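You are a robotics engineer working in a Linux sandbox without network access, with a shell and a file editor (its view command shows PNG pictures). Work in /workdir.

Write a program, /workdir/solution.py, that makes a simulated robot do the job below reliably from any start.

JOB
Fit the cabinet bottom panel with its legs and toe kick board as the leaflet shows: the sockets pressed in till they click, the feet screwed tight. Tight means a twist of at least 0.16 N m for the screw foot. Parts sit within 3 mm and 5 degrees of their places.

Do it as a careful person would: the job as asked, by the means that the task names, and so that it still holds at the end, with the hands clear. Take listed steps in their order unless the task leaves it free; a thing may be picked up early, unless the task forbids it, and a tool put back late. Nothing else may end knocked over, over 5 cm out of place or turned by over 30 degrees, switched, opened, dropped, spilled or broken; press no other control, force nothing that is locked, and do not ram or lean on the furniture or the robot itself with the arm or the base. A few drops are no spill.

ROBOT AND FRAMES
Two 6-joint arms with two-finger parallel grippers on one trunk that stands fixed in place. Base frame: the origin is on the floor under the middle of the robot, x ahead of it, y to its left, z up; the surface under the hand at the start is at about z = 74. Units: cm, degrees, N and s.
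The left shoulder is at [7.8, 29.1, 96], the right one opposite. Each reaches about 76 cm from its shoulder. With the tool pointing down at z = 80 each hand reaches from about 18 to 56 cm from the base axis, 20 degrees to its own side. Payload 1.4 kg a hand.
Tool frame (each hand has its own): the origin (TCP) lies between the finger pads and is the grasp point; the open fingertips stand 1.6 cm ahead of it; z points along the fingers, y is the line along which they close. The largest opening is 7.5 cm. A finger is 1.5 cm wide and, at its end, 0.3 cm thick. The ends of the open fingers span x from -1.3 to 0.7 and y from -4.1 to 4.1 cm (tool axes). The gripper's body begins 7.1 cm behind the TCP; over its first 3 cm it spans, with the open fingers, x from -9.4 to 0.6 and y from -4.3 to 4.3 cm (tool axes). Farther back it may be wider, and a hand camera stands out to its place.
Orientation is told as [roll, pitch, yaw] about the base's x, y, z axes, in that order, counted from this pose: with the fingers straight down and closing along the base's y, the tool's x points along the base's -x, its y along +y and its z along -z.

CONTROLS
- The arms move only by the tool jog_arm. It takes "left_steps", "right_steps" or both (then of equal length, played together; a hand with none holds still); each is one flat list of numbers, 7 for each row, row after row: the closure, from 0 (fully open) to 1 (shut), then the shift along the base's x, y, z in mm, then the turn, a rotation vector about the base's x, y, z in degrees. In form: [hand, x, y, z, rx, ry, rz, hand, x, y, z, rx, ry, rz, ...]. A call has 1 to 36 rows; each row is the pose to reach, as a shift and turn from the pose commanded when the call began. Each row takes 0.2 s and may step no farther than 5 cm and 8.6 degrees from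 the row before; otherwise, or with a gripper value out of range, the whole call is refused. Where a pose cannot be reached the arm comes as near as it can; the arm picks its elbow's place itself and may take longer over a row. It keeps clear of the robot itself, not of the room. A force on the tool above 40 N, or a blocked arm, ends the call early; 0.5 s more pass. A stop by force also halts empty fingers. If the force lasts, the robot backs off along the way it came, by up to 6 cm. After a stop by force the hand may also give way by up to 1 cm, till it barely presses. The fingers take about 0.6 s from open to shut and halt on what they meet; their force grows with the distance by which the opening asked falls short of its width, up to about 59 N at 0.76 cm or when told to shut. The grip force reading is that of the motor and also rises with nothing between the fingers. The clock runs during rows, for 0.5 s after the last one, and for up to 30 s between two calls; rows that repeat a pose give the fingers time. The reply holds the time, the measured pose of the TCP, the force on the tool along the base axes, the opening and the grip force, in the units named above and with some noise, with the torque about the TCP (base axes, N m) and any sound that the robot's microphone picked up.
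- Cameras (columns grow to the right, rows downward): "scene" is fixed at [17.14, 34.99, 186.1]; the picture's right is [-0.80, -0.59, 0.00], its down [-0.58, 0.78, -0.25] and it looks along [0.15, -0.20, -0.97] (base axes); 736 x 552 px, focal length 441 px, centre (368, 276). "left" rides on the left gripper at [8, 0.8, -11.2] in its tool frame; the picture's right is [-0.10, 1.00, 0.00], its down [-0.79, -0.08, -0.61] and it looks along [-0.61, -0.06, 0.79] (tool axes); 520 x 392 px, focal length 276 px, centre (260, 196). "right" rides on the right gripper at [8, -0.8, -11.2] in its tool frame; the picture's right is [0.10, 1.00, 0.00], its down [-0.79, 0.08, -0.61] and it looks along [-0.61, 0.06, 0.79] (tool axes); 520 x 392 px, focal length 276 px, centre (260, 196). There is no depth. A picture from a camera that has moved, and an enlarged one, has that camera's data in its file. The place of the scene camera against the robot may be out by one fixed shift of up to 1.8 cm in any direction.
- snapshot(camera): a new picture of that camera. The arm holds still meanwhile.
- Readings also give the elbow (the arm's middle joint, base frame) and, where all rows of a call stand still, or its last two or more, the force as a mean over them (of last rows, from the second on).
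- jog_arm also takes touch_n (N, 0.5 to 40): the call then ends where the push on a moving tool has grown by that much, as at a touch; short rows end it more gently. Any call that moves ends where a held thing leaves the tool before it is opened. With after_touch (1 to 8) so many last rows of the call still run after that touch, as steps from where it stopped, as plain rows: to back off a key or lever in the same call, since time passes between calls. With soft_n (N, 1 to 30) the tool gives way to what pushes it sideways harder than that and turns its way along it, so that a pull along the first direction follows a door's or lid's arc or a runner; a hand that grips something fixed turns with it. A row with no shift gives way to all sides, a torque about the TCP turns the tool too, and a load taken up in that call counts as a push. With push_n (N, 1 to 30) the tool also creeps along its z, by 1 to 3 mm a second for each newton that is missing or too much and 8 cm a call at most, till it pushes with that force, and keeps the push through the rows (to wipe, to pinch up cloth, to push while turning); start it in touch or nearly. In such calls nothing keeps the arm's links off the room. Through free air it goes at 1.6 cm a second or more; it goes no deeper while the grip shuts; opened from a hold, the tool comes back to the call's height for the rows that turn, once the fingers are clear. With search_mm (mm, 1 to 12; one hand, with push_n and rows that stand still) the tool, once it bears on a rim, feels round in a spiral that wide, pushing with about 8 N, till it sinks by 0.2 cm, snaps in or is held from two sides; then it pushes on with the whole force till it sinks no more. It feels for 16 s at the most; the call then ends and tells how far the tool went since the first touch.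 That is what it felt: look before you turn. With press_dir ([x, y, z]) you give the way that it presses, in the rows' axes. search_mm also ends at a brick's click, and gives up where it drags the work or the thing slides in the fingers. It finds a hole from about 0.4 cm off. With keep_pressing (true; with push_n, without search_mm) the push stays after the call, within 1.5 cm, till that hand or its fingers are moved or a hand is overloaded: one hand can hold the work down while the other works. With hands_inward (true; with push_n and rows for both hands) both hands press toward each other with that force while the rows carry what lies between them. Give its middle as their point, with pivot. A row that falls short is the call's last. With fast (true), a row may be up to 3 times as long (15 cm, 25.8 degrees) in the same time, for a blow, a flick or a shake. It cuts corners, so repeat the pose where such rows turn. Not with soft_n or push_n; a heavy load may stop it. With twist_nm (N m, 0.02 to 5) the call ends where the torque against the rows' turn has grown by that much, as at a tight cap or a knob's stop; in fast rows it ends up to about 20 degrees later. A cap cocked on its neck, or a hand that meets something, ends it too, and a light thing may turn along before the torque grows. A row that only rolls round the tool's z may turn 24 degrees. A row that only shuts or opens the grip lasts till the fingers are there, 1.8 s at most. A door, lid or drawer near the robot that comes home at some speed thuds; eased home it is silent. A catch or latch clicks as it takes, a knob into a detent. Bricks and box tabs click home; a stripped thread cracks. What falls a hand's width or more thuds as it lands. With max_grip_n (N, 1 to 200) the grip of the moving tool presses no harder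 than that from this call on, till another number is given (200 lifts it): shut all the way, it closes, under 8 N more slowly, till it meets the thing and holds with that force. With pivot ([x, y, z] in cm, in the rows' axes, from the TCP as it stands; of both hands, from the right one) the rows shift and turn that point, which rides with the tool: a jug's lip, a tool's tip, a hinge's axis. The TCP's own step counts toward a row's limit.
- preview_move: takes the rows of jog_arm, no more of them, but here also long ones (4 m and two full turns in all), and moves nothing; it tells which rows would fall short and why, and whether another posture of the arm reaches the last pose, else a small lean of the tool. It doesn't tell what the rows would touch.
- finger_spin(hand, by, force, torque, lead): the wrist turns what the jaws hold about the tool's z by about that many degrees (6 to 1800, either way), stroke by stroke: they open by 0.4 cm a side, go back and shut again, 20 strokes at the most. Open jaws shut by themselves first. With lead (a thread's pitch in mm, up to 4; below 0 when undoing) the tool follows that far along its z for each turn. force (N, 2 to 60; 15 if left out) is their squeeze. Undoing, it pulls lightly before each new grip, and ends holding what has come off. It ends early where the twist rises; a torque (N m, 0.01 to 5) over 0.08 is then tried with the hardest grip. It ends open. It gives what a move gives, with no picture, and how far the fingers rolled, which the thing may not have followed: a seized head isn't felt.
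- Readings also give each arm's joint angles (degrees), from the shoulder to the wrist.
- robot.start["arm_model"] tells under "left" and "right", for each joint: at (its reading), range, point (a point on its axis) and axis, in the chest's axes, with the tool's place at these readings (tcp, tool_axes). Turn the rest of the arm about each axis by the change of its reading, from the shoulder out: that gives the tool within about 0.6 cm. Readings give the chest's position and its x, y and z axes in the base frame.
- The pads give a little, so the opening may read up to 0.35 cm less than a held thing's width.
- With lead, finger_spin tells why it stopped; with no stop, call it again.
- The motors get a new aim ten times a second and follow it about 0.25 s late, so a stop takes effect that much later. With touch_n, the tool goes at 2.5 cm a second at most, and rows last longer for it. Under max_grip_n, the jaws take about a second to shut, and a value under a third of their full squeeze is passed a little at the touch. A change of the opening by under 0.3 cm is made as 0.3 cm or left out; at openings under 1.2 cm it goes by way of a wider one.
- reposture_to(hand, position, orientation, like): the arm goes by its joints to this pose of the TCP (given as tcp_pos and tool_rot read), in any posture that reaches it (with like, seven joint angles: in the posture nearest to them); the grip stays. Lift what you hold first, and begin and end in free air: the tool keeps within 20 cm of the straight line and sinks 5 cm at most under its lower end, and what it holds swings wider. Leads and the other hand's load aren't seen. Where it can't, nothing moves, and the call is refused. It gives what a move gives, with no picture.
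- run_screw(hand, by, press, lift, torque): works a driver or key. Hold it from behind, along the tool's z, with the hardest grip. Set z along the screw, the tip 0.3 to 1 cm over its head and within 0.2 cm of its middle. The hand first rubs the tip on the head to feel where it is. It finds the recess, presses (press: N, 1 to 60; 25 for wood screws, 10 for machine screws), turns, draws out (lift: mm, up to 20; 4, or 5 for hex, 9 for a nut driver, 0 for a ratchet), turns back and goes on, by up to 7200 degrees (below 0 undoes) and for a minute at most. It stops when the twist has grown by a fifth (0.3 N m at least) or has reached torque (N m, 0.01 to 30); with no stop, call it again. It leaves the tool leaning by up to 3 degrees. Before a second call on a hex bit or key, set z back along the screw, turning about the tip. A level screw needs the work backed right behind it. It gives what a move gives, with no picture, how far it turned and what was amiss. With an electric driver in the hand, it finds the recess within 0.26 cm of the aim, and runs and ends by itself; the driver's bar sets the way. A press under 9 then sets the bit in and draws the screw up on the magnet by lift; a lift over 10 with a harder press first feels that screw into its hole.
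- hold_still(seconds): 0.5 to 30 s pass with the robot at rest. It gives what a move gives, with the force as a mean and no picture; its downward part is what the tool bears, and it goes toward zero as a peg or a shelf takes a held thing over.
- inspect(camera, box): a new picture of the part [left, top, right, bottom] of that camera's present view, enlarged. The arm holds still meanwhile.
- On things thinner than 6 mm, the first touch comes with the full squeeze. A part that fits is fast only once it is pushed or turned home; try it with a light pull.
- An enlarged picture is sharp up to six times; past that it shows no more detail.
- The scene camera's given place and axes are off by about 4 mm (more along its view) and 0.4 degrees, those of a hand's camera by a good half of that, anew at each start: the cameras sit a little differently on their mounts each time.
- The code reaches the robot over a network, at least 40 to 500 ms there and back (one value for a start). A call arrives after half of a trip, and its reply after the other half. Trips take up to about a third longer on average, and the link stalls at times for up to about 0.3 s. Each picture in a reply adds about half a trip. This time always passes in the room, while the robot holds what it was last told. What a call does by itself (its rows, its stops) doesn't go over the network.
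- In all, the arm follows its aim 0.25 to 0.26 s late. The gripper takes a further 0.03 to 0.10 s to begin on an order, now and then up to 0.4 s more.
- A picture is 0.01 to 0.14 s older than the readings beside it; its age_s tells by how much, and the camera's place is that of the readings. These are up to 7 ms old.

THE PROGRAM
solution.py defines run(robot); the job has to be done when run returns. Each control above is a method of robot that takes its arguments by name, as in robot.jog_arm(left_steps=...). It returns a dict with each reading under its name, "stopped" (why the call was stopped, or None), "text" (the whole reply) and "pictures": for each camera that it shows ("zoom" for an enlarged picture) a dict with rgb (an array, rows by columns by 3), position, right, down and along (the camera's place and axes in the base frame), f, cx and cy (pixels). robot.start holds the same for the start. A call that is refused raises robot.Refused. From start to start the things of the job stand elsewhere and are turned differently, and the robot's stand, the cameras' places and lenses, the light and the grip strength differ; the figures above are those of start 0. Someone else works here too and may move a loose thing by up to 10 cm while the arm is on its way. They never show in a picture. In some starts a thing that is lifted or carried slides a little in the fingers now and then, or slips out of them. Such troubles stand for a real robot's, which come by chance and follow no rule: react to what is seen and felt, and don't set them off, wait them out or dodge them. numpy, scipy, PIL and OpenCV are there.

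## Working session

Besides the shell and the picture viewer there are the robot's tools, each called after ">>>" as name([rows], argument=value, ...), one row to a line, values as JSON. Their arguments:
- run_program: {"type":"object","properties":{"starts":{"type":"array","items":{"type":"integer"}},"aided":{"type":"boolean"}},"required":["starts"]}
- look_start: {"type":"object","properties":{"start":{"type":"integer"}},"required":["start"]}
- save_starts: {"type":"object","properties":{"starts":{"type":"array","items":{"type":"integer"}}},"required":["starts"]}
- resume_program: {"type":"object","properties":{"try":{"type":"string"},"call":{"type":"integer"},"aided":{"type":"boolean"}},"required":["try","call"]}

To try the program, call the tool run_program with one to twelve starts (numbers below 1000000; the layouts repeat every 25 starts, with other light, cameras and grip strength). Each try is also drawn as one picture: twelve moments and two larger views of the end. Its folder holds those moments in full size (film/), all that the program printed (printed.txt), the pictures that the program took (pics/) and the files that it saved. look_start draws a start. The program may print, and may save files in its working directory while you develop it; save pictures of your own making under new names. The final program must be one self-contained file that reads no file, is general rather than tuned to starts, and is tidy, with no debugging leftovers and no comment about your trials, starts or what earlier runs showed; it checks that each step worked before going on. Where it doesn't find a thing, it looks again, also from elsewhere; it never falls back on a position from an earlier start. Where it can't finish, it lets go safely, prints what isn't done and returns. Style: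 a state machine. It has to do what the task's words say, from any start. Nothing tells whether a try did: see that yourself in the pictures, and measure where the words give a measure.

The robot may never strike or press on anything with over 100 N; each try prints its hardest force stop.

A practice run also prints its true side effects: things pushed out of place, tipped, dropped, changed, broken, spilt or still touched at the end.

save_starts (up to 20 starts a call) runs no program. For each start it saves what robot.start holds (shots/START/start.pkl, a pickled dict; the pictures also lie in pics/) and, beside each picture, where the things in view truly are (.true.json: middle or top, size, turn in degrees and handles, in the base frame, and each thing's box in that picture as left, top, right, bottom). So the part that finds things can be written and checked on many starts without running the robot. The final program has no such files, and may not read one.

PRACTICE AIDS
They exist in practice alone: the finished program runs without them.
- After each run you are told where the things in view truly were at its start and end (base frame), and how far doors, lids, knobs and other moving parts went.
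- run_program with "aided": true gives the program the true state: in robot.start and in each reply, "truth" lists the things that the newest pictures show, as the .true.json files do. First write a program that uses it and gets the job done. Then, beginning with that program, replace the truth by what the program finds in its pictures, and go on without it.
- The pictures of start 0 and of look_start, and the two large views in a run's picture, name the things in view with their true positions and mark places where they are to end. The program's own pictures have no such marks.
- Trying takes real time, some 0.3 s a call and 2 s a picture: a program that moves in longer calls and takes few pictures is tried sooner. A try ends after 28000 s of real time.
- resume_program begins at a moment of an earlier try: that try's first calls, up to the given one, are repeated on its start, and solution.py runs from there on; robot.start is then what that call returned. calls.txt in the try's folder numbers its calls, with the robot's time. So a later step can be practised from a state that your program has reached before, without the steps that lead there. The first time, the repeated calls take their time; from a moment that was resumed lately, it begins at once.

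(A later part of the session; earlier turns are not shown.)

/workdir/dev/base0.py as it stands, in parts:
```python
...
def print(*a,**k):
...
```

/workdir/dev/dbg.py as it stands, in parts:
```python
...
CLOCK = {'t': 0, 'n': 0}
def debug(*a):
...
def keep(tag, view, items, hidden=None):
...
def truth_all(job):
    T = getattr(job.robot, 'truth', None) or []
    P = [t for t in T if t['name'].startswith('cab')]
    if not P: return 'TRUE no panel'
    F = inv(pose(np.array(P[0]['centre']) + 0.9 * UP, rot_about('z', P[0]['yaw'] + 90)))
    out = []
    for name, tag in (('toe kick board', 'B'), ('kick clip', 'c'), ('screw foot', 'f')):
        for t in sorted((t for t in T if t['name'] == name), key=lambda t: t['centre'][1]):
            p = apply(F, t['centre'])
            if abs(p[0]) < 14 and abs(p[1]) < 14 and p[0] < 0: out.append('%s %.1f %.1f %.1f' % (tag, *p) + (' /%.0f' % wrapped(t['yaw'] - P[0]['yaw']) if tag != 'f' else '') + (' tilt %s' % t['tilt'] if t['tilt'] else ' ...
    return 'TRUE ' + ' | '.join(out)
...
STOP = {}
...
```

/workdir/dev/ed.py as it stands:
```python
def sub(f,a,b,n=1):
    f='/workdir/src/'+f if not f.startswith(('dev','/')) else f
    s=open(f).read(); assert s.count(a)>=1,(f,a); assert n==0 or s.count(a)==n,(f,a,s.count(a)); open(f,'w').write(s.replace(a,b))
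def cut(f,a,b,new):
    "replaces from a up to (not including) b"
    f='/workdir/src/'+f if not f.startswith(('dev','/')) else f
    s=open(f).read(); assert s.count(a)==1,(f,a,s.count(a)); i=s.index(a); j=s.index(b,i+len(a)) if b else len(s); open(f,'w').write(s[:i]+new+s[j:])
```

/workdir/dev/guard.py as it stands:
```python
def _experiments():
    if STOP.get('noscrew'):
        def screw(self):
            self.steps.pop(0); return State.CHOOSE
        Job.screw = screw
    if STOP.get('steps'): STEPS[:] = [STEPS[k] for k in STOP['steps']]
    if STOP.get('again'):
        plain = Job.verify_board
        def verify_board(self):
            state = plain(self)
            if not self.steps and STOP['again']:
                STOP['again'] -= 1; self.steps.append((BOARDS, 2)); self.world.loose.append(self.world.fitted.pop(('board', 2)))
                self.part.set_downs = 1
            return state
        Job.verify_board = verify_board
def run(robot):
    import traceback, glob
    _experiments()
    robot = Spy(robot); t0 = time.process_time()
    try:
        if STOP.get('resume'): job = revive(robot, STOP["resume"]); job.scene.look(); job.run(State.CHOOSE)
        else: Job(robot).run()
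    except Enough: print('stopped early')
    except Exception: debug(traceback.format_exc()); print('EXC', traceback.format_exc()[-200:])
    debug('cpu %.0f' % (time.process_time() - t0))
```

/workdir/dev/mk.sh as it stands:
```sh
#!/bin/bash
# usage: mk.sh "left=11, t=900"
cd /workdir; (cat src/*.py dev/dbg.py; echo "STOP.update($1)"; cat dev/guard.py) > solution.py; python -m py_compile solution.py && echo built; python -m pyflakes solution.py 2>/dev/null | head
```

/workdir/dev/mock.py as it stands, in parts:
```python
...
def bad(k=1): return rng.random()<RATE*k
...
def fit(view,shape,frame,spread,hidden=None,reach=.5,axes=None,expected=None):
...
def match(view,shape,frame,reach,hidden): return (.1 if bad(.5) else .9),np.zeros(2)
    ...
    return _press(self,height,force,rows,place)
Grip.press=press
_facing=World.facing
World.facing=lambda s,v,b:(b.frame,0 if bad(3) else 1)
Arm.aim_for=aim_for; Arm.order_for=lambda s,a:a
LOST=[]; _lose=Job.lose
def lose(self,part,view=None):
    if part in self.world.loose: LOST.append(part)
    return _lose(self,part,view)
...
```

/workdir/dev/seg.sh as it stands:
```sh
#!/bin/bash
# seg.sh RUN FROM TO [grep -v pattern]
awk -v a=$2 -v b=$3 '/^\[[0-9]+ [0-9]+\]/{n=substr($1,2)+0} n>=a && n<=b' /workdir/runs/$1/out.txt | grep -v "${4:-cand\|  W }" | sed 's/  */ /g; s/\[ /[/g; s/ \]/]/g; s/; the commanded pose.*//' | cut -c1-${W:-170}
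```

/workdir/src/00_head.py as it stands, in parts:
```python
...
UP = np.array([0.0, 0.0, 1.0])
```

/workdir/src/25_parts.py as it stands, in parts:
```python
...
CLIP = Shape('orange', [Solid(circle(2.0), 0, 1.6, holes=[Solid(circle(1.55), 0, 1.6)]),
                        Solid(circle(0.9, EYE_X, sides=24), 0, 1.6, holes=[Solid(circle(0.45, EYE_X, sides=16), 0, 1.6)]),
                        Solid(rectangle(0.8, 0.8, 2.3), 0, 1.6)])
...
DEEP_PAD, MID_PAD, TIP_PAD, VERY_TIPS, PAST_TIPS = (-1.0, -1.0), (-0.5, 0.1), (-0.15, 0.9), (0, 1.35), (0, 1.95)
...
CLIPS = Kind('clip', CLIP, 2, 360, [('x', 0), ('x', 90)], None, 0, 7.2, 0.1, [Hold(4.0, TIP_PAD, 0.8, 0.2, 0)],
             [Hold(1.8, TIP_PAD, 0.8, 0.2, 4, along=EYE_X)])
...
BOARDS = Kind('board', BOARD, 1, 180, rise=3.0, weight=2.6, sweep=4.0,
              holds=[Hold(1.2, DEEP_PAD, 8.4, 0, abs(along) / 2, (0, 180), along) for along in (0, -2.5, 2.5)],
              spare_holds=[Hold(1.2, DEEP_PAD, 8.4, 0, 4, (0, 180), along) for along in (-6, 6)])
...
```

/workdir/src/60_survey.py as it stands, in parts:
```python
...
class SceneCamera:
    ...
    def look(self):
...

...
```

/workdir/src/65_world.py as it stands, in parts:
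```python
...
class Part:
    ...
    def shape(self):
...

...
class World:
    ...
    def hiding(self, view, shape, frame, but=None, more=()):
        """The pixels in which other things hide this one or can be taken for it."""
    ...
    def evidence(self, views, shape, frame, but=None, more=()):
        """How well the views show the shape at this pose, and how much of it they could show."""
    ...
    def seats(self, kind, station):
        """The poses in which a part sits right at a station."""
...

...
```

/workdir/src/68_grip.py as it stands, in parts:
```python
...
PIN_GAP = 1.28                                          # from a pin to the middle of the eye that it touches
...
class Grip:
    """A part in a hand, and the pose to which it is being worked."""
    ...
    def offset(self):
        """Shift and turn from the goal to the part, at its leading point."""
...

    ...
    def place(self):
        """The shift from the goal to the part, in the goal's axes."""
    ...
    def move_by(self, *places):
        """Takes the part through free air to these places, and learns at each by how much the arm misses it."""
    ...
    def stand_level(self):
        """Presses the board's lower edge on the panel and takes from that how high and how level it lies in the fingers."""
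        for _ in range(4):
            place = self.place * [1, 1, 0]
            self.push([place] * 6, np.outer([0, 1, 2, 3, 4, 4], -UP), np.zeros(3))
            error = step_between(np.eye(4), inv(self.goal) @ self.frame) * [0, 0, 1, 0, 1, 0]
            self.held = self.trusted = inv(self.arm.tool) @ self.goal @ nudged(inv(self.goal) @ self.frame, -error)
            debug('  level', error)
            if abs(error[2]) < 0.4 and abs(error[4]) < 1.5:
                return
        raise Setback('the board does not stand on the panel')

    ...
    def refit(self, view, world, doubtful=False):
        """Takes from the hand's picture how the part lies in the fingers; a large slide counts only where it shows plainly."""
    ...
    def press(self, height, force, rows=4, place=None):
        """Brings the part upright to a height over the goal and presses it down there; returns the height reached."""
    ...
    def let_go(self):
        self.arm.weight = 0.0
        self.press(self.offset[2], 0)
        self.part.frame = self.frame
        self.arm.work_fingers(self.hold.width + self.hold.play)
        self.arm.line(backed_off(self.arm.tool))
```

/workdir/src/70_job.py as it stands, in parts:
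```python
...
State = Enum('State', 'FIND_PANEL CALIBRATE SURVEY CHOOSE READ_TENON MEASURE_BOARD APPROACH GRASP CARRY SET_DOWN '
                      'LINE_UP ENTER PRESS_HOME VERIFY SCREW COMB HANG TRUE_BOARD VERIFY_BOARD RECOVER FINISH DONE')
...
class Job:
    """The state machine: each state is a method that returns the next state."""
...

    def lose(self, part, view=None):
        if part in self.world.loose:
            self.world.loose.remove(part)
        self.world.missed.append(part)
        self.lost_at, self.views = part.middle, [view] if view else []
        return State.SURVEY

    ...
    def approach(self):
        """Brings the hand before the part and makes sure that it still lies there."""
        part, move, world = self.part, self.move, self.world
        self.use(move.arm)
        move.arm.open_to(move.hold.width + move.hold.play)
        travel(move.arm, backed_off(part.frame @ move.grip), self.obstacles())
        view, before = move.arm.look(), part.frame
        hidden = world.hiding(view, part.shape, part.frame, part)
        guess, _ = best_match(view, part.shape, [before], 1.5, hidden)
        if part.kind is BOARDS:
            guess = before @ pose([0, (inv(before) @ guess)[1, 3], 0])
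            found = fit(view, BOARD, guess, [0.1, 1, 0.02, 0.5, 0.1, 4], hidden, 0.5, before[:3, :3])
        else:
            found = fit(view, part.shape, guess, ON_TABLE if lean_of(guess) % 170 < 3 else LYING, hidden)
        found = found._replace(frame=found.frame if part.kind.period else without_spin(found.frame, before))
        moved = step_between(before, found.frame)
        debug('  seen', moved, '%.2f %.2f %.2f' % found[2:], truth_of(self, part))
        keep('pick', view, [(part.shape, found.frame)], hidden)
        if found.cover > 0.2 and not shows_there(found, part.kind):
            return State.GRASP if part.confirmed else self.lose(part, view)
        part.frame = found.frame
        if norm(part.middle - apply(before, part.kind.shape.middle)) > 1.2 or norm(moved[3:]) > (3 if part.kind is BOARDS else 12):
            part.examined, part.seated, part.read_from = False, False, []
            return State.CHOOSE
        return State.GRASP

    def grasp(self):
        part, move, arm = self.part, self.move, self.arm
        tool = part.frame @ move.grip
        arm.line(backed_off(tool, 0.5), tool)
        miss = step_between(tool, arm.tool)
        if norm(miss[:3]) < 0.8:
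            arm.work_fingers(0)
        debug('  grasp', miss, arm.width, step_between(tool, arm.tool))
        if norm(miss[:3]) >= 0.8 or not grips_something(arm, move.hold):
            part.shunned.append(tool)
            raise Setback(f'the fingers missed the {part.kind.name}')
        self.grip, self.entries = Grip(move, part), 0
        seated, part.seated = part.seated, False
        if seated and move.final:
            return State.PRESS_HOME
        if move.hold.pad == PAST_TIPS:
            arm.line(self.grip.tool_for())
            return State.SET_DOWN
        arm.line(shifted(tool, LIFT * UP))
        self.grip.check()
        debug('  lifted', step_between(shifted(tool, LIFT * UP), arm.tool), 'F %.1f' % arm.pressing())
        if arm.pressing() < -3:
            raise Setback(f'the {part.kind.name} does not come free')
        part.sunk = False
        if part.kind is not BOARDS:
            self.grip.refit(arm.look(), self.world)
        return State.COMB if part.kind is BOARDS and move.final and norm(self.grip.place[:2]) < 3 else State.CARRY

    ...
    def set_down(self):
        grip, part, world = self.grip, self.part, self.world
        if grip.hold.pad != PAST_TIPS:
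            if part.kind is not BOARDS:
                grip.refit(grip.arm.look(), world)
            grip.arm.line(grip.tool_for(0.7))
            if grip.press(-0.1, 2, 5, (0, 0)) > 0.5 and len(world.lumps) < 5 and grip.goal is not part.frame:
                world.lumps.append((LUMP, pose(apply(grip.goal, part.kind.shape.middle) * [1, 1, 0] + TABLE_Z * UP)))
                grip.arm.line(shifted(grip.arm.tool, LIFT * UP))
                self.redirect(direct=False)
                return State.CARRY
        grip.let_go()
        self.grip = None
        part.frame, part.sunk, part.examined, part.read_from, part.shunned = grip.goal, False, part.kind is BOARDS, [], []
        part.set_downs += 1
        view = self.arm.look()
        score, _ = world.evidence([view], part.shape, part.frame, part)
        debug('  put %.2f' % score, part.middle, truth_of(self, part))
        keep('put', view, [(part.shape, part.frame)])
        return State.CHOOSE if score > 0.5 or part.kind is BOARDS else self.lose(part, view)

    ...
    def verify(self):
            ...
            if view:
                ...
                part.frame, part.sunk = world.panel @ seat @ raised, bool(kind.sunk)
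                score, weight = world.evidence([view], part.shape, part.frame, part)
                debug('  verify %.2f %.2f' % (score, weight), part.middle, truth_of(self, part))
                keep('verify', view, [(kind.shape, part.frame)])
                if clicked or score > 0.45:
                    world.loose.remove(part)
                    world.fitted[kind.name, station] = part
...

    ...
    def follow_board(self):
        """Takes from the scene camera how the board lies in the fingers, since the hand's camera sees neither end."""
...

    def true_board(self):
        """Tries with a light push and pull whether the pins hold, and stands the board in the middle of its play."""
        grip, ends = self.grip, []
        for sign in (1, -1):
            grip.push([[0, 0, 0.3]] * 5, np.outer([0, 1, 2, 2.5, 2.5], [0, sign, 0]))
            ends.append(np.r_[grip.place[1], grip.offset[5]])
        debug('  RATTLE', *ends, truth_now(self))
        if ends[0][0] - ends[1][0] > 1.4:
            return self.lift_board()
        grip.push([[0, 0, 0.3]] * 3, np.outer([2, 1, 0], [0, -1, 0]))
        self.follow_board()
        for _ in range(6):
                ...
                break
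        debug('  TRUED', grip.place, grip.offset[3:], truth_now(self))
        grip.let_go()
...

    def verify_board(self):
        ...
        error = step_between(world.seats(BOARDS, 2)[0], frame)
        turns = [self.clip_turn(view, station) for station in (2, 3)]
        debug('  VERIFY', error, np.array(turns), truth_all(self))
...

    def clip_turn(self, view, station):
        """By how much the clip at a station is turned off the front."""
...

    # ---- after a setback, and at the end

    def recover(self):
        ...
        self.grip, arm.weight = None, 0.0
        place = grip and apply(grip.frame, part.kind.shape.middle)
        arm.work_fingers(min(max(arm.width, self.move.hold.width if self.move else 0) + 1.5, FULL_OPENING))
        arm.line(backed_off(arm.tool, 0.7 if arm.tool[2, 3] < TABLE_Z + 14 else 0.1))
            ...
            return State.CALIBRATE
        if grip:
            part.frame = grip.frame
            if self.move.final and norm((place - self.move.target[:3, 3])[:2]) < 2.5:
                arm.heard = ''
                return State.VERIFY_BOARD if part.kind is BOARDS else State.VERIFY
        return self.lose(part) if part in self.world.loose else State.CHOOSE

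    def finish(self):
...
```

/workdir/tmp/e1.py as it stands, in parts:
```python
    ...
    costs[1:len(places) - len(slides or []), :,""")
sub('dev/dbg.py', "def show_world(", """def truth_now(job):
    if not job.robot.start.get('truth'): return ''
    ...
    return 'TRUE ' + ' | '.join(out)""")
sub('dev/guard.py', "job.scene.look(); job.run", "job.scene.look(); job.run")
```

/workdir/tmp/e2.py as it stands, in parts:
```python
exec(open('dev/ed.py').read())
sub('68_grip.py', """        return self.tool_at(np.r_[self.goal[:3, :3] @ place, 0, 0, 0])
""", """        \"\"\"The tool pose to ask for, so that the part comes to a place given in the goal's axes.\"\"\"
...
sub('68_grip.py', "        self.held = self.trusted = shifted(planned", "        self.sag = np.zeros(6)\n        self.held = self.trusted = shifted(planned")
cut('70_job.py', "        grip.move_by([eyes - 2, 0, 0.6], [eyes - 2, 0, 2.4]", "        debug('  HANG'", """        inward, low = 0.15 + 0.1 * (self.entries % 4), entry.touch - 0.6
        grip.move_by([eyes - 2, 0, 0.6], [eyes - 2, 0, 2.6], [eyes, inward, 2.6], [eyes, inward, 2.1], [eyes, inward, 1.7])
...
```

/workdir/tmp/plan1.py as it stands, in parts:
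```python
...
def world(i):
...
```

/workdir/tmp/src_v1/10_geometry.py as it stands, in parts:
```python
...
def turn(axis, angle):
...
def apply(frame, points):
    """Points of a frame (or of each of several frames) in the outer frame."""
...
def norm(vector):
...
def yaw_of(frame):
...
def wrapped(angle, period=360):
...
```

>>> resume_program(try="025_start2", call=248, aided=true)

```text
start 2: the program ran to its end; ended at 627 s after 147 calls; force stops 0; side effects: lg kick is still touched; picture: runs/030_start2/film.png
truly, at the start (base frame, cm): plinth leg middle [66.1, 8.5, 77.8], turned -127.0 degrees; plinth leg middle [67.1, -2.1, 77.8], turned -43.0 degrees; plinth leg middle [68.2, -18.0, 77.8], turned 53.0 degrees; plinth leg middle [70.0, -25.9, 75.5], turned -95.0 degrees; kick clip middle [40.4, 53.8, 74.8], turned -107.0 degrees; kick clip middle [38.0, 40.4, 74.8], turned 179.0 degrees; toe kick board middle [55.5, -30.6, 79.4], turned 2.0 degrees; leg socket middle [52.3, 39.3, 76.6], turned -86.0 degrees; screw foot middle [33.1, -4.7, 75.6], turned -110.0 degrees; leg socket middle [52.8, 30.7, 76.6], turned -86.0 degrees; screw foot middle [37.0, -21.0, 75.8], turned -94.0 degrees; leg socket middle [36.7, 31.2, 75.8], turned 84.0 degrees; screw foot middle [33.4, -13.3, 75.7], turned -114.0 degrees; leg socket middle [59.3, 50.1, 75.8], turned -12.0 degrees; screw foot middle [44.8, -21.5, 75.8], turned -94.0 degrees; leg holder middle [48.9, -17.7, 74.9], turned -94.0 degrees
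truly, at the end (base frame, cm): plinth leg middle [44.9, -0.4, 80.6], turned -90.0 degrees; plinth leg middle [45.0, 20.5, 80.6], turned -90.0 degrees; plinth leg middle [68.2, -18.0, 77.8], turned 53.0 degrees; plinth leg middle [70.0, -25.9, 75.5], turned -95.0 degrees; kick clip middle [43.7, -0.5, 79.2], turned -88.0 degrees; kick clip middle [43.7, 20.4, 79.2], turned -89.0 degrees; toe kick board middle [40.3, 11.1, 81.3], turned -90.0 degrees; leg socket middle [45.0, -0.5, 76.6], turned -90.0 degrees; screw foot middle [45.0, 20.5, 85.7], turned -108.0 degrees; leg socket middle [45.0, 20.5, 76.6], turned -90.0 degrees; screw foot middle [37.0, -21.0, 75.8], turned -94.0 degrees; leg socket middle [36.0, 30.9, 75.7], turned 86.0 degrees; screw foot middle [44.9, -0.4, 85.6], turned -143.0 degrees; leg socket middle [59.3, 50.1, 75.8], turned -12.0 degrees; screw foot middle [44.8, -21.5, 75.8], turned -94.0 degrees; cabinet bottom panel middle [49.7, 10.0, 74.9], turned -90.0 degrees
stopped early
```

```bash
cd /workdir; W=230 dev/seg.sh 030_start2 256 400 ' panel \[\|==\| board \[\| by \[4\| by \[2\| by \[-[24]' | cut -c1-200 | head -70
```

```text
[256 450] arrived [0.11 0.08 0.24 -0.01 -0.57 -0.02] [30.97 20.81 101.37 42.01 72.12 -58.8]
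[261 457] push [4.07 0.33 0.] [-0. -0. -4.] -> [4.06 0.29 -0.02] [-0.28 0.22 0.06] F 3.8
[261 457] level [0. 0. -0.01 -0. -0.28 0.]
[264 460] by [1.08 0. 0.6] [-0.02 0.21 -0.08] [-0.11 0.02 -0.03]
[269 467] by [-1.2 0. 0.6] [0.02 -0.09 0.08] [0.16 -0.03 -0.13]
[270 468] by [-1.91 0. 0.6] [-0.14 -0.04 -0.25] [0.21 0.25 0.17]
[271 469] by [-1.91 0. 2.6] [0.05 0. -0.08] [-0.02 -0.01 -0.11]
[272 470] by [0.09 0.15 2.6] [0.21 0.11 0.21] [-0.33 -0.24 -0.2]
[273 471] by [0.09 0.15 2.1] [0.06 0.01 0.08] [-0.2 0.02 0.08]
[274 472] by [0.09 0.15 1.7] [0.02 -0.05 0.12] [-0.21 0.11 0.04]
[275 472] over TRUE B -9.2 -0.2 6.6 /0 | c -6.0 -10.5 3.4 /1 | c -5.9 10.5 3.4 /0 | f -4.8 -10.5 9.8 | f -4.8 10.5 9.9
[276 474] push [0.09 0.15 0.8] [-0. -0. -1.05] -> [-0.09 -0.11 0.61] [0.41 0.33 0.1] F 0.9
[277 476] push [-0.09 0. -0.2] [-0. -0. -1.] -> [-0.09 -0.08 -0.02] [0.08 0.07 0.03] F 1.8
[278 476] HANG 0 [-0.09 -0.08 -0.02] TRUE B -9.4 0.0 4.9 /0 | c -6.0 -10.4 3.4 /-1 | c -6.0 10.5 3.4 /-2 | f -4.8 -10.5 9.8 | f -4.8 10.5 9.9
[279 478] push [0. 0. 0.3] [0. 2.5 0.] -> [-0.19 0.46 0.32] [0.58 -0.84 0.11] F 0.8
[280 479] push [0. 0. 0.3] [0. -2.5 0.] -> [0.11 -0.33 0.2] [0.12 0.59 -0.14] F -0.7
[281 479] RATTLE [0.46 0.11] [-0.33 -0.14] TRUE B -9.5 0.0 5.1 /0 | c -6.1 -10.5 3.4 /1 | c -6.0 10.5 3.4 /0 | f -4.8 -10.5 9.9 | f -4.8 10.5 9.9
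[282 481] push [0. 0. 0.3] [0 0 0] -> [-0.07 0. 0.17] [0.41 -0.02 0.05] F -0.0
[284 483] by [0. 0. 0.4] [-0.1 -0. 0.05] [0.3 -0. 0.13]
[285 484] push [0 0 0] [-0. -0. -0.5] -> [0.01 0.05 0.03] [0.19 -0.08 0.07] F 0.2
[286 484] TRUED [0.01 0.05 0.03] [0.19 -0.08 0.07] TRUE B -9.2 0.0 4.9 /0 | c -6.0 -10.5 3.4 /1 | c -5.9 10.5 3.4 /0 | f -4.8 -10.5 9.8 | f -4.8 10.5 9.9
[287 485] press 0.03 0 -> [-0.03 0.01 -0.04 -0.01 0.03 0.14] F 0.0 1.17
[292 493] VERIFY [0.1 -0.12 -0.01 0.03 -0.05 -0.18] [6 6] TRUE no panel
[297 502] grasp [0.01 0.02 0.1 -0.21 -0.14 0.01] 1.17 [-0.05 -0.03 -0.02 0.01 0.14 -0.07]
[298 504] lifted [0.1 0.02 0.06 0.09 -0.15 -0.] F -0.0
[303 510] push [4.01 0.27 0.] [-0. -0. -4.] -> [4.02 0.22 0.03] [-0.06 -0.03 -0.19] F 4.5
[303 510] level [0. 0. 0.03 0. -0.06 -0.]
[306 514] by [1.08 0. 0.6] [-0.06 0.09 -0.12] [0.18 0.01 0.24]
[311 520] by [-1.24 0. 0.6] [0.07 0.14 0.07] [-0.08 -0.25 -0.17]
[312 521] by [-1.89 0. 0.6] [0.03 0. -0.17] [-0.22 0.34 0.]
[313 522] by [-1.89 0. 2.6] [-0.05 -0. -0.09] [0.28 0.12 -0.08]
[314 524] by [0.11 0.15 2.6] [0.09 -0.08 0.06] [0.06 -0.16 -0.2]
[315 524] by [0.11 0.15 2.1] [-0.02 0.02 0.11] [-0.13 -0.06 0.28]
[316 526] by [0.11 0.15 1.7] [0.05 0.07 0.11] [-0.27 -0.34 -0.14]
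[317 526] over TRUE B -9.2 -0.2 6.6 /0 tilt 1 | c -6.0 -10.5 3.4 /1 | c -6.0 10.5 3.4 /0 | f -4.8 -10.5 9.8 | f -4.8 10.5 9.9
[318 528] push [0.11 0.15 0.8] [-0. -0. -1.05] -> [0.04 -0.05 0.74] [0.07 0.4 -0.04] F 0.8
[319 529] push [0.04 0. -0.2] [-0. -0. -1.] -> [0.04 -0.01 -0.02] [-0.14 0.3 0.09] F 0.9
[320 529] HANG 0 [0.04 -0.01 -0.02] TRUE B -9.5 -0.1 4.8 /0 | c -6.0 -10.5 3.4 /1 | c -6.0 10.5 3.4 /0 | f -4.8 -10.5 9.8 | f -4.8 10.5 9.9
[321 531] push [0. 0. 0.3] [0. 2.5 0.] -> [-0.14 0.55 0.23] [0.44 -1.05 0.12] F 0.5
[322 532] push [0. 0. 0.3] [0. -2.5 0.] -> [0.1 -0.3 0.19] [-0.04 0.67 -0.16] F -0.7
[323 532] RATTLE [0.55 0.12] [-0.3 -0.16] TRUE B -9.5 0.0 5.0 /0 | c -6.1 -10.5 3.4 /1 | c -6.0 10.5 3.4 /0 tilt 1 | f -4.8 -10.5 9.8 | f -4.9 10.5 9.9 tilt 1
[324 534] push [0. 0. 0.3] [0 0 0] -> [-0.09 -0. 0.25] [0.15 0.12 -0.08] F -0.0
[326 536] by [0. 0. 0.4] [-0.11 -0.06 -0.02] [0.35 0.14 0.24]
[327 537] push [0 0 0] [-0. -0. -0.5] -> [-0.02 -0.02 0.07] [0.24 -0.06 0.2] F 0.4
[328 537] TRUED [-0.02 -0.02 0.07] [0.24 -0.06 0.2] TRUE B -9.3 0.1 4.9 /0 | c -6.0 -10.4 3.4 /0 | c -6.0 10.5 3.4 /-1 | f -4.8 -10.5 9.9 | f -4.7 10.5 9.9
[329 538] press 0.07 0 -> [-0.12 0.03 -0.04 0.05 0.35 0.21] F -0.0 1.17
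[334 546] VERIFY [-0.07 0.04 -0. 0.05 -0.06 -0.01] [3 3] TRUE no panel
[339 556] grasp [-0.1 -0.02 0.2 -0.13 -0.06 -0.07] 1.17 [-0.06 -0.05 0.21 -0.03 -0.26 -0.03]
[340 557] lifted [0.11 0.04 0.09 -0.04 -0.24 -0.03] F -0.0
[345 564] push [4.07 0.48 0.] [-0. -0. -4.] -> [4.13 0.3 0.] [-0.02 0.46 0.09] F 4.1
[345 564] level [0. 0. 0.02 -0. -0.02 0.]
[348 567] by [1.08 0. 0.6] [0.03 0.08 -0.08] [-0.11 0.07 -0.01]
[353 574] by [-1.15 0. 0.6] [0.09 0.03 0.09] [0.18 -0.13 -0.17]
[354 574] by [-1.78 0. 0.6] [-0.02 -0.04 -0.22] [-0.28 0.28 -0.04]
[355 576] by [-1.78 0. 2.6] [0.05 -0.11 -0.1] [0.23 0.16 -0.24]
[356 577] by [0.22 0.15 2.6] [0.03 -0.03 0.11] [0.02 -0.23 0.26]
[357 578] by [0.22 0.15 2.1] [0.02 0.08 0.17] [-0.29 -0.12 0.36]
[358 579] by [0.22 0.15 1.7] [0.04 -0.01 0.1] [0. -0.04 0.01]
[359 579] over TRUE B -9.2 -0.2 6.6 /0 | c -6.0 -10.5 3.4 /2 | c -6.0 10.4 3.4 /1 | f -4.8 -10.4 9.8 | f -4.7 10.5 9.9
[360 581] push [0.22 0.15 0.8] [-0. -0. -1.05] -> [0.07 -0.07 0.61] [0.11 0.34 0.01] F 1.2
[361 582] push [0.07 0. -0.2] [-0. -0. -1.] -> [0.08 -0.07 0.02] [-0.01 0.23 -0.06] F 1.8
[362 582] HANG 0 [0.08 -0.07 0.02] TRUE B -9.5 -0.1 4.8 /0 | c -6.0 -10.5 3.4 /2 | c -6.0 10.5 3.4 /1 | f -4.8 -10.4 9.8 | f -4.7 10.5 9.9
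[363 584] push [0. 0. 0.3] [0. 2.5 0.] -> [-0.1 0.47 0.19] [0.38 -0.81 -0.08] F 0.5
[364 586] push [0. 0. 0.3] [0. -2.5 0.] -> [0.05 -0.35 0.11] [-0.01 0.71 -0.22] F -0.4
[365 586] RATTLE [0.47 -0.08] [-0.35 -0.22] TRUE B -9.5 0.0 4.9 /0 | c -6.1 -10.5 3.4 /0 | c -6.0 10.5 3.4 /-1 tilt 1 | f -4.8 -10.4 9.8 | f -4.8 10.5 9.9 tilt 1
[366 588] push [0. 0. 0.3] [0 0 0] -> [-0.11 0.02 0.13] [0.08 0.16 -0.14] F -0.0
[368 589] by [0. 0. 0.4] [-0.11 -0.02 -0.17] [0.25 0.17 0.05]
[369 590] push [0 0 0] [-0. -0. -0.5] -> [-0.03 0.01 -0.01] [0.05 -0.01 0.11] F 0.2
[370 590] TRUED [-0.03 0.01 -0.01] [0.05 -0.01 0.11] TRUE B -9.3 0.1 4.8 /0 | c -6.0 -10.4 3.4 /-1 | c -6.0 10.5 3.4 /-2 | f -4.8 -10.4 9.9 | f -4.8 10.5 9.9
[371 592] press -0.01 0 -> [-0.06 0.04 -0.03 0.06 0.28 0.04] F 0.0 1.17
```

```bash
cd /workdir && ls runs/030_start2/*turn* | head; python - <<'EOF'
import cv2,glob
f=sorted(glob.glob('/workdir/runs/030_start2/k*_turn.jpg'))[0]
im=cv2.imread(f); print(im.shape); cv2.imwrite('/workdir/tmp/a.jpg', cv2.resize(im[180:760,380:960],None,fx=1.6,fy=1.6))
EOF
```

```text
runs/030_start2/k0292_turn.jpg
runs/030_start2/k0334_turn.jpg
runs/030_start2/k0376_turn.jpg
runs/030_start2/s0292_Vturn.pkl
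runs/030_start2/s0334_Vturn.pkl
runs/030_start2/s0376_Vturn.pkl
(828, 1104, 3)
```

View /workdir/tmp/a.jpg

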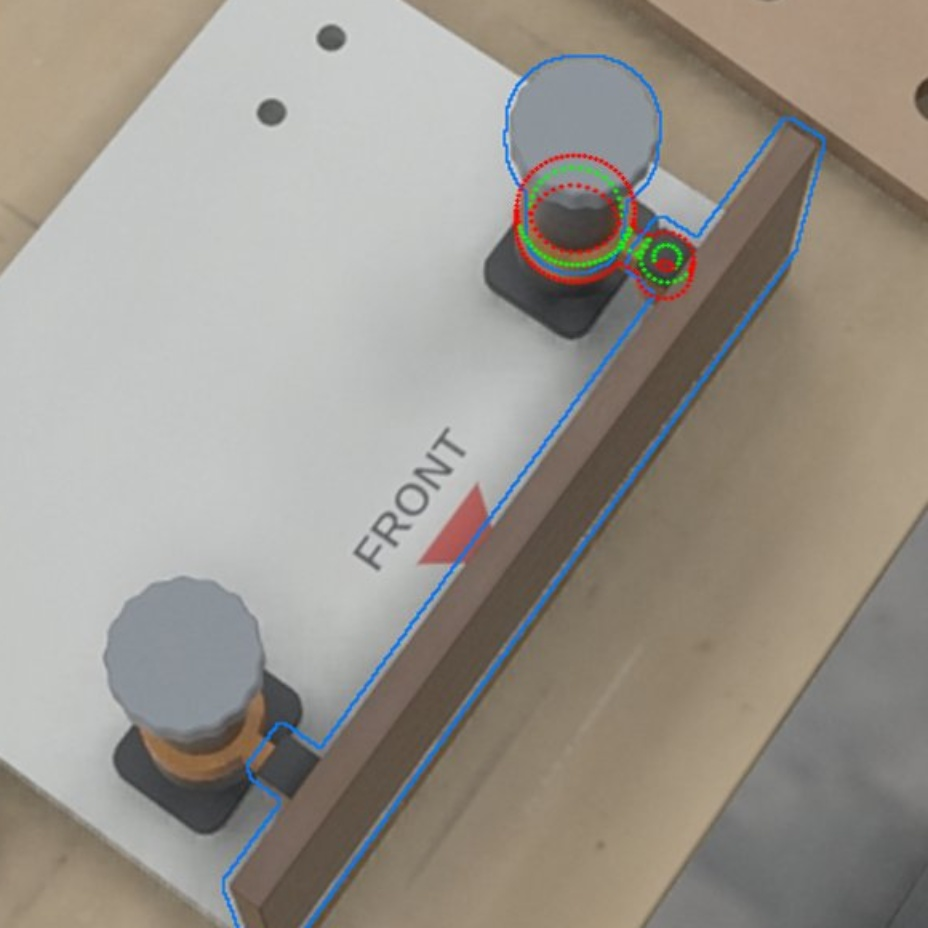

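```bash
cd /workdir && for d in runs/024_* runs/025_*; do echo -n "$d: "; grep -A12 "clip error" $d/out.txt | grep "verify" | sed 's/.*verify \([0-9.-]*\) \([0-9.]*\).*yaw \([0-9.-]*\) tilt.*panel .*\] \([0-9.-]*\)/\1 \2 \3\/\4;/' | tr '\n' ' '; echo; done; python tmp/mont.py tmp/a.jpg 3 0.5 runs/025_start13/k0149_pick.jpg runs/025_start13/k0153_hand.jpg runs/025_start13/k0158_hand.jpg runs/025_start13/k0170_verify.jpg runs/025_start2/k0*_verify.jpg 2>&1 | tail -1; ls runs/025_start2/k0*_verify.jpg
```

```text
runs/024_start10: 
runs/024_start11: 0.61 0.56 -97.0/-97.0; 0.59 0.63 -96.0/-97.0; 
runs/024_start3: 0.55 0.61 -89.0/-89.0; 0.59 0.61 -89.0/-89.0; 
runs/024_start4: 0.61 0.58 -90.0/-90.0; 0.63 0.56 -90.0/-91.0; 
runs/024_start5: 0.58 0.62 -90.0/-90.0; 0.53 0.61 -90.0/-90.0; 
runs/024_start7: 0.63 0.62 -90.0/-90.0; 0.47 0.35 -91.0/-90.0; 
runs/024_start8: 0.66 0.62 -91.0/-91.0; 0.54 0.54 -90.0/-91.0; 
runs/024_start9: 0.67 0.59 -90.0/-90.0; 0.65 0.59 -90.0/-90.0; 
runs/025_start0: 0.65 0.57 -89.0/-88.0; [186 398]   verify 0.62 0.56 [33.99 -2.19 79.2 ] TRUE [34.0, -0.9, 79.2] yaw -88.0 tilt 0 
runs/025_start1: 0.67 0.62 -91.0/-90.0; 0.34 0.09 -90.0/-90.0; 0.52 0.54 -90.0/-90.0; 
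runs/025_start12: 0.50 0.65 -91.0/-91.0; 0.64 0.61 -90.0/-91.0; 
runs/025_start13: 0.63 0.57 -91.0/-91.0; 0.45 0.57 -80.0/-91.0; 
runs/025_start14: 0.64 0.62 -91.0/-90.0; 0.56 0.59 -87.0/-90.0; 
runs/025_start2: 0.65 0.64 -90.0/-90.0; 0.58 0.64 -91.0/-90.0; 
runs/025_start4: 0.65 0.56 -90.0/-90.0; 0.64 0.60 -87.0/-90.0; 
runs/025_start6: 0.61 0.59 -90.0/-90.0; 0.53 0.28 -90.0/-90.0; 
runs/025_start2/k0067_verify.jpg
runs/025_start2/k0096_verify.jpg
runs/025_start2/k0131_verify.jpg
runs/025_start2/k0150_verify.jpg
runs/025_start2/k0174_verify.jpg
runs/025_start2/k0195_verify.jpg
runs/025_start2/k0213_verify.jpg
runs/025_start2/k0231_verify.jpg
```

View /workdir/tmp/a.jpg

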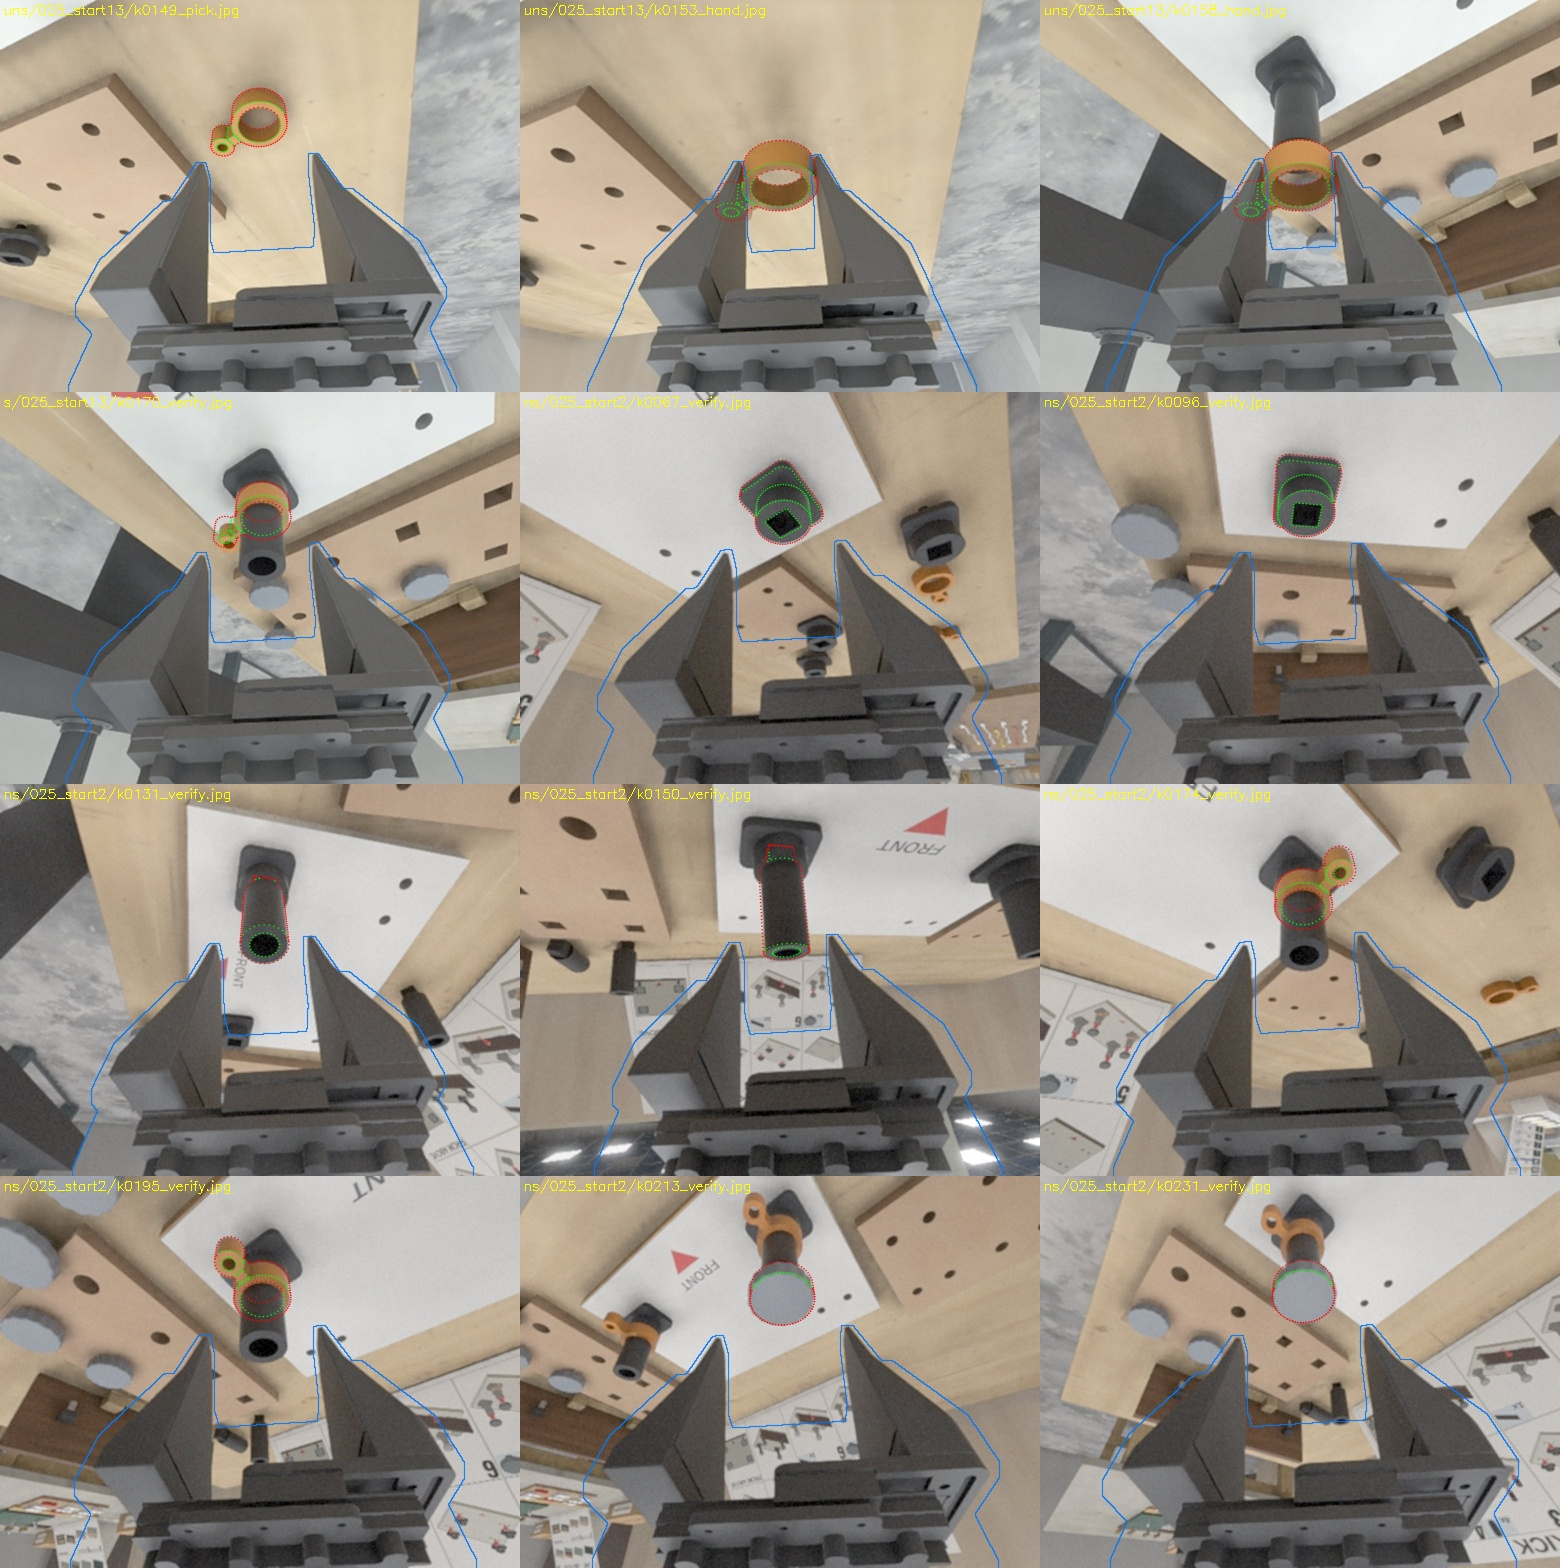

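```bash
cd /workdir && cat > tmp/e3.py <<'EOF'
exec(open('dev/ed.py').read())
cut('70_job.py', "    def true_board(self):", "        debug('  TRUED'", '''    def true_board(self):
        """Swings the board on its clips till it stands flush with the panel's ends."""
        grip = self.grip
        grip.move_by([0, 0, 0.4])
        self.follow_board()
        for _ in range(6):
            grip.push([[0, 0, 0]] * 3, np.outer([0, 0.5, 0.5], -UP))
            if norm(grip.place[:2]) < 0.12:
                break
            grip.move_by([0, 0, 0.4])
''')
cut('70_job.py', "    def clip_turn(self, view, station):", "    # ---- after a setback", "")
sub('70_job.py', "turns = [self.clip_turn(view, station) for station in (2, 3)]", "turns = [self.clip_turn(view, world.fitted['clip', station], station) for station in (2, 3)]")
sub('70_job.py', "    def lose(self, part, view=None):", '''    def clip_turn(self, view, clip, station):
        """By how much the clip at a station is turned off the front."""
        seat, angles = self.world.seats(CLIPS, station)[0], np.arange(-60, 61, 3)
        hidden = self.world.hiding(view, CLIP, seat, clip)
        scores = [match(view, CLIP, seat @ turn('z', angle), 0, hidden)[0] - abs(angle) / 2000 for angle in angles]
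        found = fit(view, CLIP, seat @ turn('z', angles[np.argmax(scores)]), [0.1, 0.1, 0.05, 0.2, 0.2, 3], hidden, 0.3)
        keep('turn', view, [(CLIP, found.frame)], hidden)
        debug('  turn', angles[np.argmax(scores)], '%.1f' % wrapped(yaw_of(found.frame) - yaw_of(seat)), '%.2f %.2f' % (max(scores), max(scores) - scores[20]))
        return wrapped(yaw_of(found.frame) - yaw_of(seat))

    def lose(self, part, view=None):''')
sub('70_job.py', """                score, weight = world.evidence([view], part.shape, part.frame, part)
                debug('  verify""", """                askew = self.clip_turn(view, part, station) if kind is CLIPS else 0
                part.frame = part.frame @ turn('z', askew)
                score, weight = world.evidence([view], part.shape, part.frame, part)
                debug('  verify""")
sub('70_job.py', """                if clicked or score > 0.45:
""", """                if score > 0.45 and 3.5 < abs(askew) < 30 and bearing is None and part.failures < 2:
                    part.failures, part.seated = part.failures + 1, True
                    return State.GRASP
                if clicked or score > 0.45:
""")
sub('70_job.py', "part.examined, part.seated, part.read_from = False, False, []", "part.examined, part.read_from = False, []")
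sub('70_job.py', """        part, move, arm = self.part, self.move, self.arm
        tool = part.frame @ move.grip
""", """        part, move, arm = self.part, self.move, self.arm
        tool, seated, part.seated = part.frame @ move.grip, part.seated, False
""")
sub('70_job.py', """        seated, part.seated = part.seated, False
        if seated and move.final:
""", """        if seated:
""")
sub('dev/dbg.py', """    if not P: return 'TRUE no panel'
""", """    P = CLOCK['P'] = P or CLOCK.get('P')
    if not P: return 'TRUE no panel'
""")
sub('dev/guard.py', """        Job.verify_board = verify_board
""", """        Job.verify_board = verify_board
        plain_hang = Job.hang
        def hang(self):
            global PIN_GAP
            if STOP.get('sabotage') and not STOP['again']:
                STOP['sabotage'] = 0; PIN_GAP = -0.1 if CLOCK['n'] % 2 else 2.66; debug('  SABOTAGE', PIN_GAP)
            try: return plain_hang(self)
            finally: PIN_GAP = 1.28
        Job.hang = hang
""")
EOF
python tmp/e3.py; sed -n '/def grasp/,/def redirect/p;/def verify(self/,/def screw/p' src/70_job.py
cat >> tmp/e3b.py <<'EOF'
exec(open('dev/ed.py').read())
sub('dev/mock.py', "Grip.press=press\n", """Grip.press=press
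_push=Grip.push
def push(self,places,forces,point=None):
    _push(self,places,forces,point)
    if len(places)==12 and not bad(3): _push(self,[[places[0][0],0,.6]],[np.zeros(3)])
Grip.push=push
""")
EOF
python tmp/e3b.py; python dev/mock.py runs/022_start1/s0049_J.pkl 1 0.03 | tail -4
```

```text
    def grasp(self):
        part, move, arm = self.part, self.move, self.arm
        tool, seated, part.seated = part.frame @ move.grip, part.seated, False
        arm.line(backed_off(tool, 0.5), tool)
        miss = step_between(tool, arm.tool)
        if norm(miss[:3]) < 0.8:
            arm.work_fingers(0)
        debug('  grasp', miss, arm.width, step_between(tool, arm.tool))
        if norm(miss[:3]) >= 0.8 or not grips_something(arm, move.hold):
            part.shunned.append(tool)
            raise Setback(f'the fingers missed the {part.kind.name}')
        self.grip, self.entries = Grip(move, part), 0
        if seated:
            return State.PRESS_HOME
        if move.hold.pad == PAST_TIPS:
            arm.line(self.grip.tool_for())
            return State.SET_DOWN
        arm.line(shifted(tool, LIFT * UP))
        self.grip.check()
        debug('  lifted', step_between(shifted(tool, LIFT * UP), arm.tool), 'F %.1f' % arm.pressing())
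        if arm.pressing() < -3:
            raise Setback(f'the {part.kind.name} does not come free')
        part.sunk = False
        if part.kind is not BOARDS:
            self.grip.refit(arm.look(), self.world)
        return State.COMB if part.kind is BOARDS and move.final and norm(self.grip.place[:2]) < 3 else State.CARRY

    def redirect(self, direct):
    def verify(self):
        """Looks whether the part sits on its seat."""
        part, world, (kind, station) = self.part, self.world, self.steps[0]
        seat, clicked = inv(world.panel) @ self.move.target, kind is SOCKETS and self.arm.heard
        raised = pose(1.25 * UP * (kind is FEET))
        for bearing in (None, 90, -90):
            view = self.arm.look() if bearing is None else self.look_at(part.middle, (26, 32), 45, bearing)
            if view:
                self.see_panel(view)
                part.frame, part.sunk = world.panel @ seat @ raised, bool(kind.sunk)
                askew = self.clip_turn(view, part, station) if kind is CLIPS else 0
                part.frame = part.frame @ turn('z', askew)
                score, weight = world.evidence([view], part.shape, part.frame, part)
                debug('  verify %.2f %.2f' % (score, weight), part.middle, truth_of(self, part))
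                keep('verify', view, [(kind.shape, part.frame)])
                if score > 0.45 and 3.5 < abs(askew) < 30 and bearing is None and part.failures < 2:
                    part.failures, part.seated = part.failures + 1, True
                    return State.GRASP
                if clicked or score > 0.45:
                    world.loose.remove(part)
                    world.fitted[kind.name, station] = part
                    if kind is not FEET:
                        self.steps.pop(0)
                    return State.CHOOSE
        return self.lose(part)

    def screw(self):
All parts are fitted.
{'CHOOSE': 27, 'APPROACH': 17, 'GRASP': 16, 'CARRY': 16, 'LINE_UP': 14, 'ENTER': 14, 'PRESS_HOME': 14, 'VERIFY': 14, 'READ_TENON': 4, 'SURVEY': 1, 'SCREW': 4, 'MEASURE_BOARD': 1, 'SET_DOWN': 1, 'COMB': 1, 'HANG': 1, 'TRUE_BOARD': 1, 'VERIFY_BOARD': 1, 'FINISH': 1, 'DONE': 1} 0
```

```bash
cd /workdir && cat > tmp/e4.py <<'EOF'
exec(open('dev/ed.py').read())
sub('70_job.py', """        if grip.hold.pad != PAST_TIPS:
            if part.kind is not BOARDS:
                grip.refit(grip.arm.look(), world)
""", """        if part.kind is BOARDS:
            grip.move_by([0, 0, 2], [0, 0, 0.6])
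            grip.stand_level()
        elif grip.hold.pad != PAST_TIPS:
            grip.refit(grip.arm.look(), world)
""")
sub('70_job.py', """        place = grip and apply(grip.frame, part.kind.shape.middle)
""", """        if grip:
            part.frame = grip.frame
""")
sub('70_job.py', """        if grip:
            part.frame = grip.frame
            if self.move.final and norm((place - self.move.target[:3, 3])[:2]) < 2.5:
                arm.heard = ''
                return State.VERIFY_BOARD if part.kind is BOARDS else State.VERIFY
        return self.lose(part) if part in self.world.loose else State.CHOOSE
""", """        if part not in self.world.loose:
            return State.CHOOSE
        if self.move.final and norm((part.frame - self.move.target)[:2, 3]) < 2.5:
            arm.heard = ''
            return State.VERIFY_BOARD if part.kind is BOARDS else State.VERIFY
        return self.lose(part)
""")
sub('68_grip.py', "Presses the board's lower edge on the panel and", "Presses the board's lower edge down at its goal's height and")
sub('68_grip.py', "the board does not stand on the panel", "the board does not stand level")
sub('68_grip.py', """        self.arm.weight = 0.0
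        self.press(self.offset[2], 0)""", """        self.arm.weight = 0.0
        self.press(self.offset[2], 0)""")
EOF
python tmp/e4.py; for s in 2 3; do python dev/mock.py runs/022_start1/s0049_J.pkl $s 0.05 | tail -3; done; sh dev/mk.sh "t=2300, again=1, sabotage=1, views=('turn',)"
```

```text
All parts are fitted.
{'CHOOSE': 27, 'APPROACH': 16, 'GRASP': 16, 'CARRY': 16, 'LINE_UP': 16, 'ENTER': 16, 'PRESS_HOME': 14, 'VERIFY': 14, 'READ_TENON': 4, 'SCREW': 4, 'MEASURE_BOARD': 2, 'SET_DOWN': 1, 'COMB': 1, 'HANG': 1, 'TRUE_BOARD': 1, 'VERIFY_BOARD': 1, 'FINISH': 1, 'DONE': 1} 0
All parts are fitted.
{'CHOOSE': 27, 'APPROACH': 17, 'GRASP': 17, 'CARRY': 16, 'LINE_UP': 15, 'ENTER': 15, 'PRESS_HOME': 14, 'VERIFY': 14, 'READ_TENON': 4, 'RECOVER': 1, 'SURVEY': 1, 'SCREW': 4, 'MEASURE_BOARD': 1, 'SET_DOWN': 1, 'COMB': 1, 'HANG': 1, 'TRUE_BOARD': 1, 'VERIFY_BOARD': 1, 'FINISH': 1, 'DONE': 1} 1
built
```

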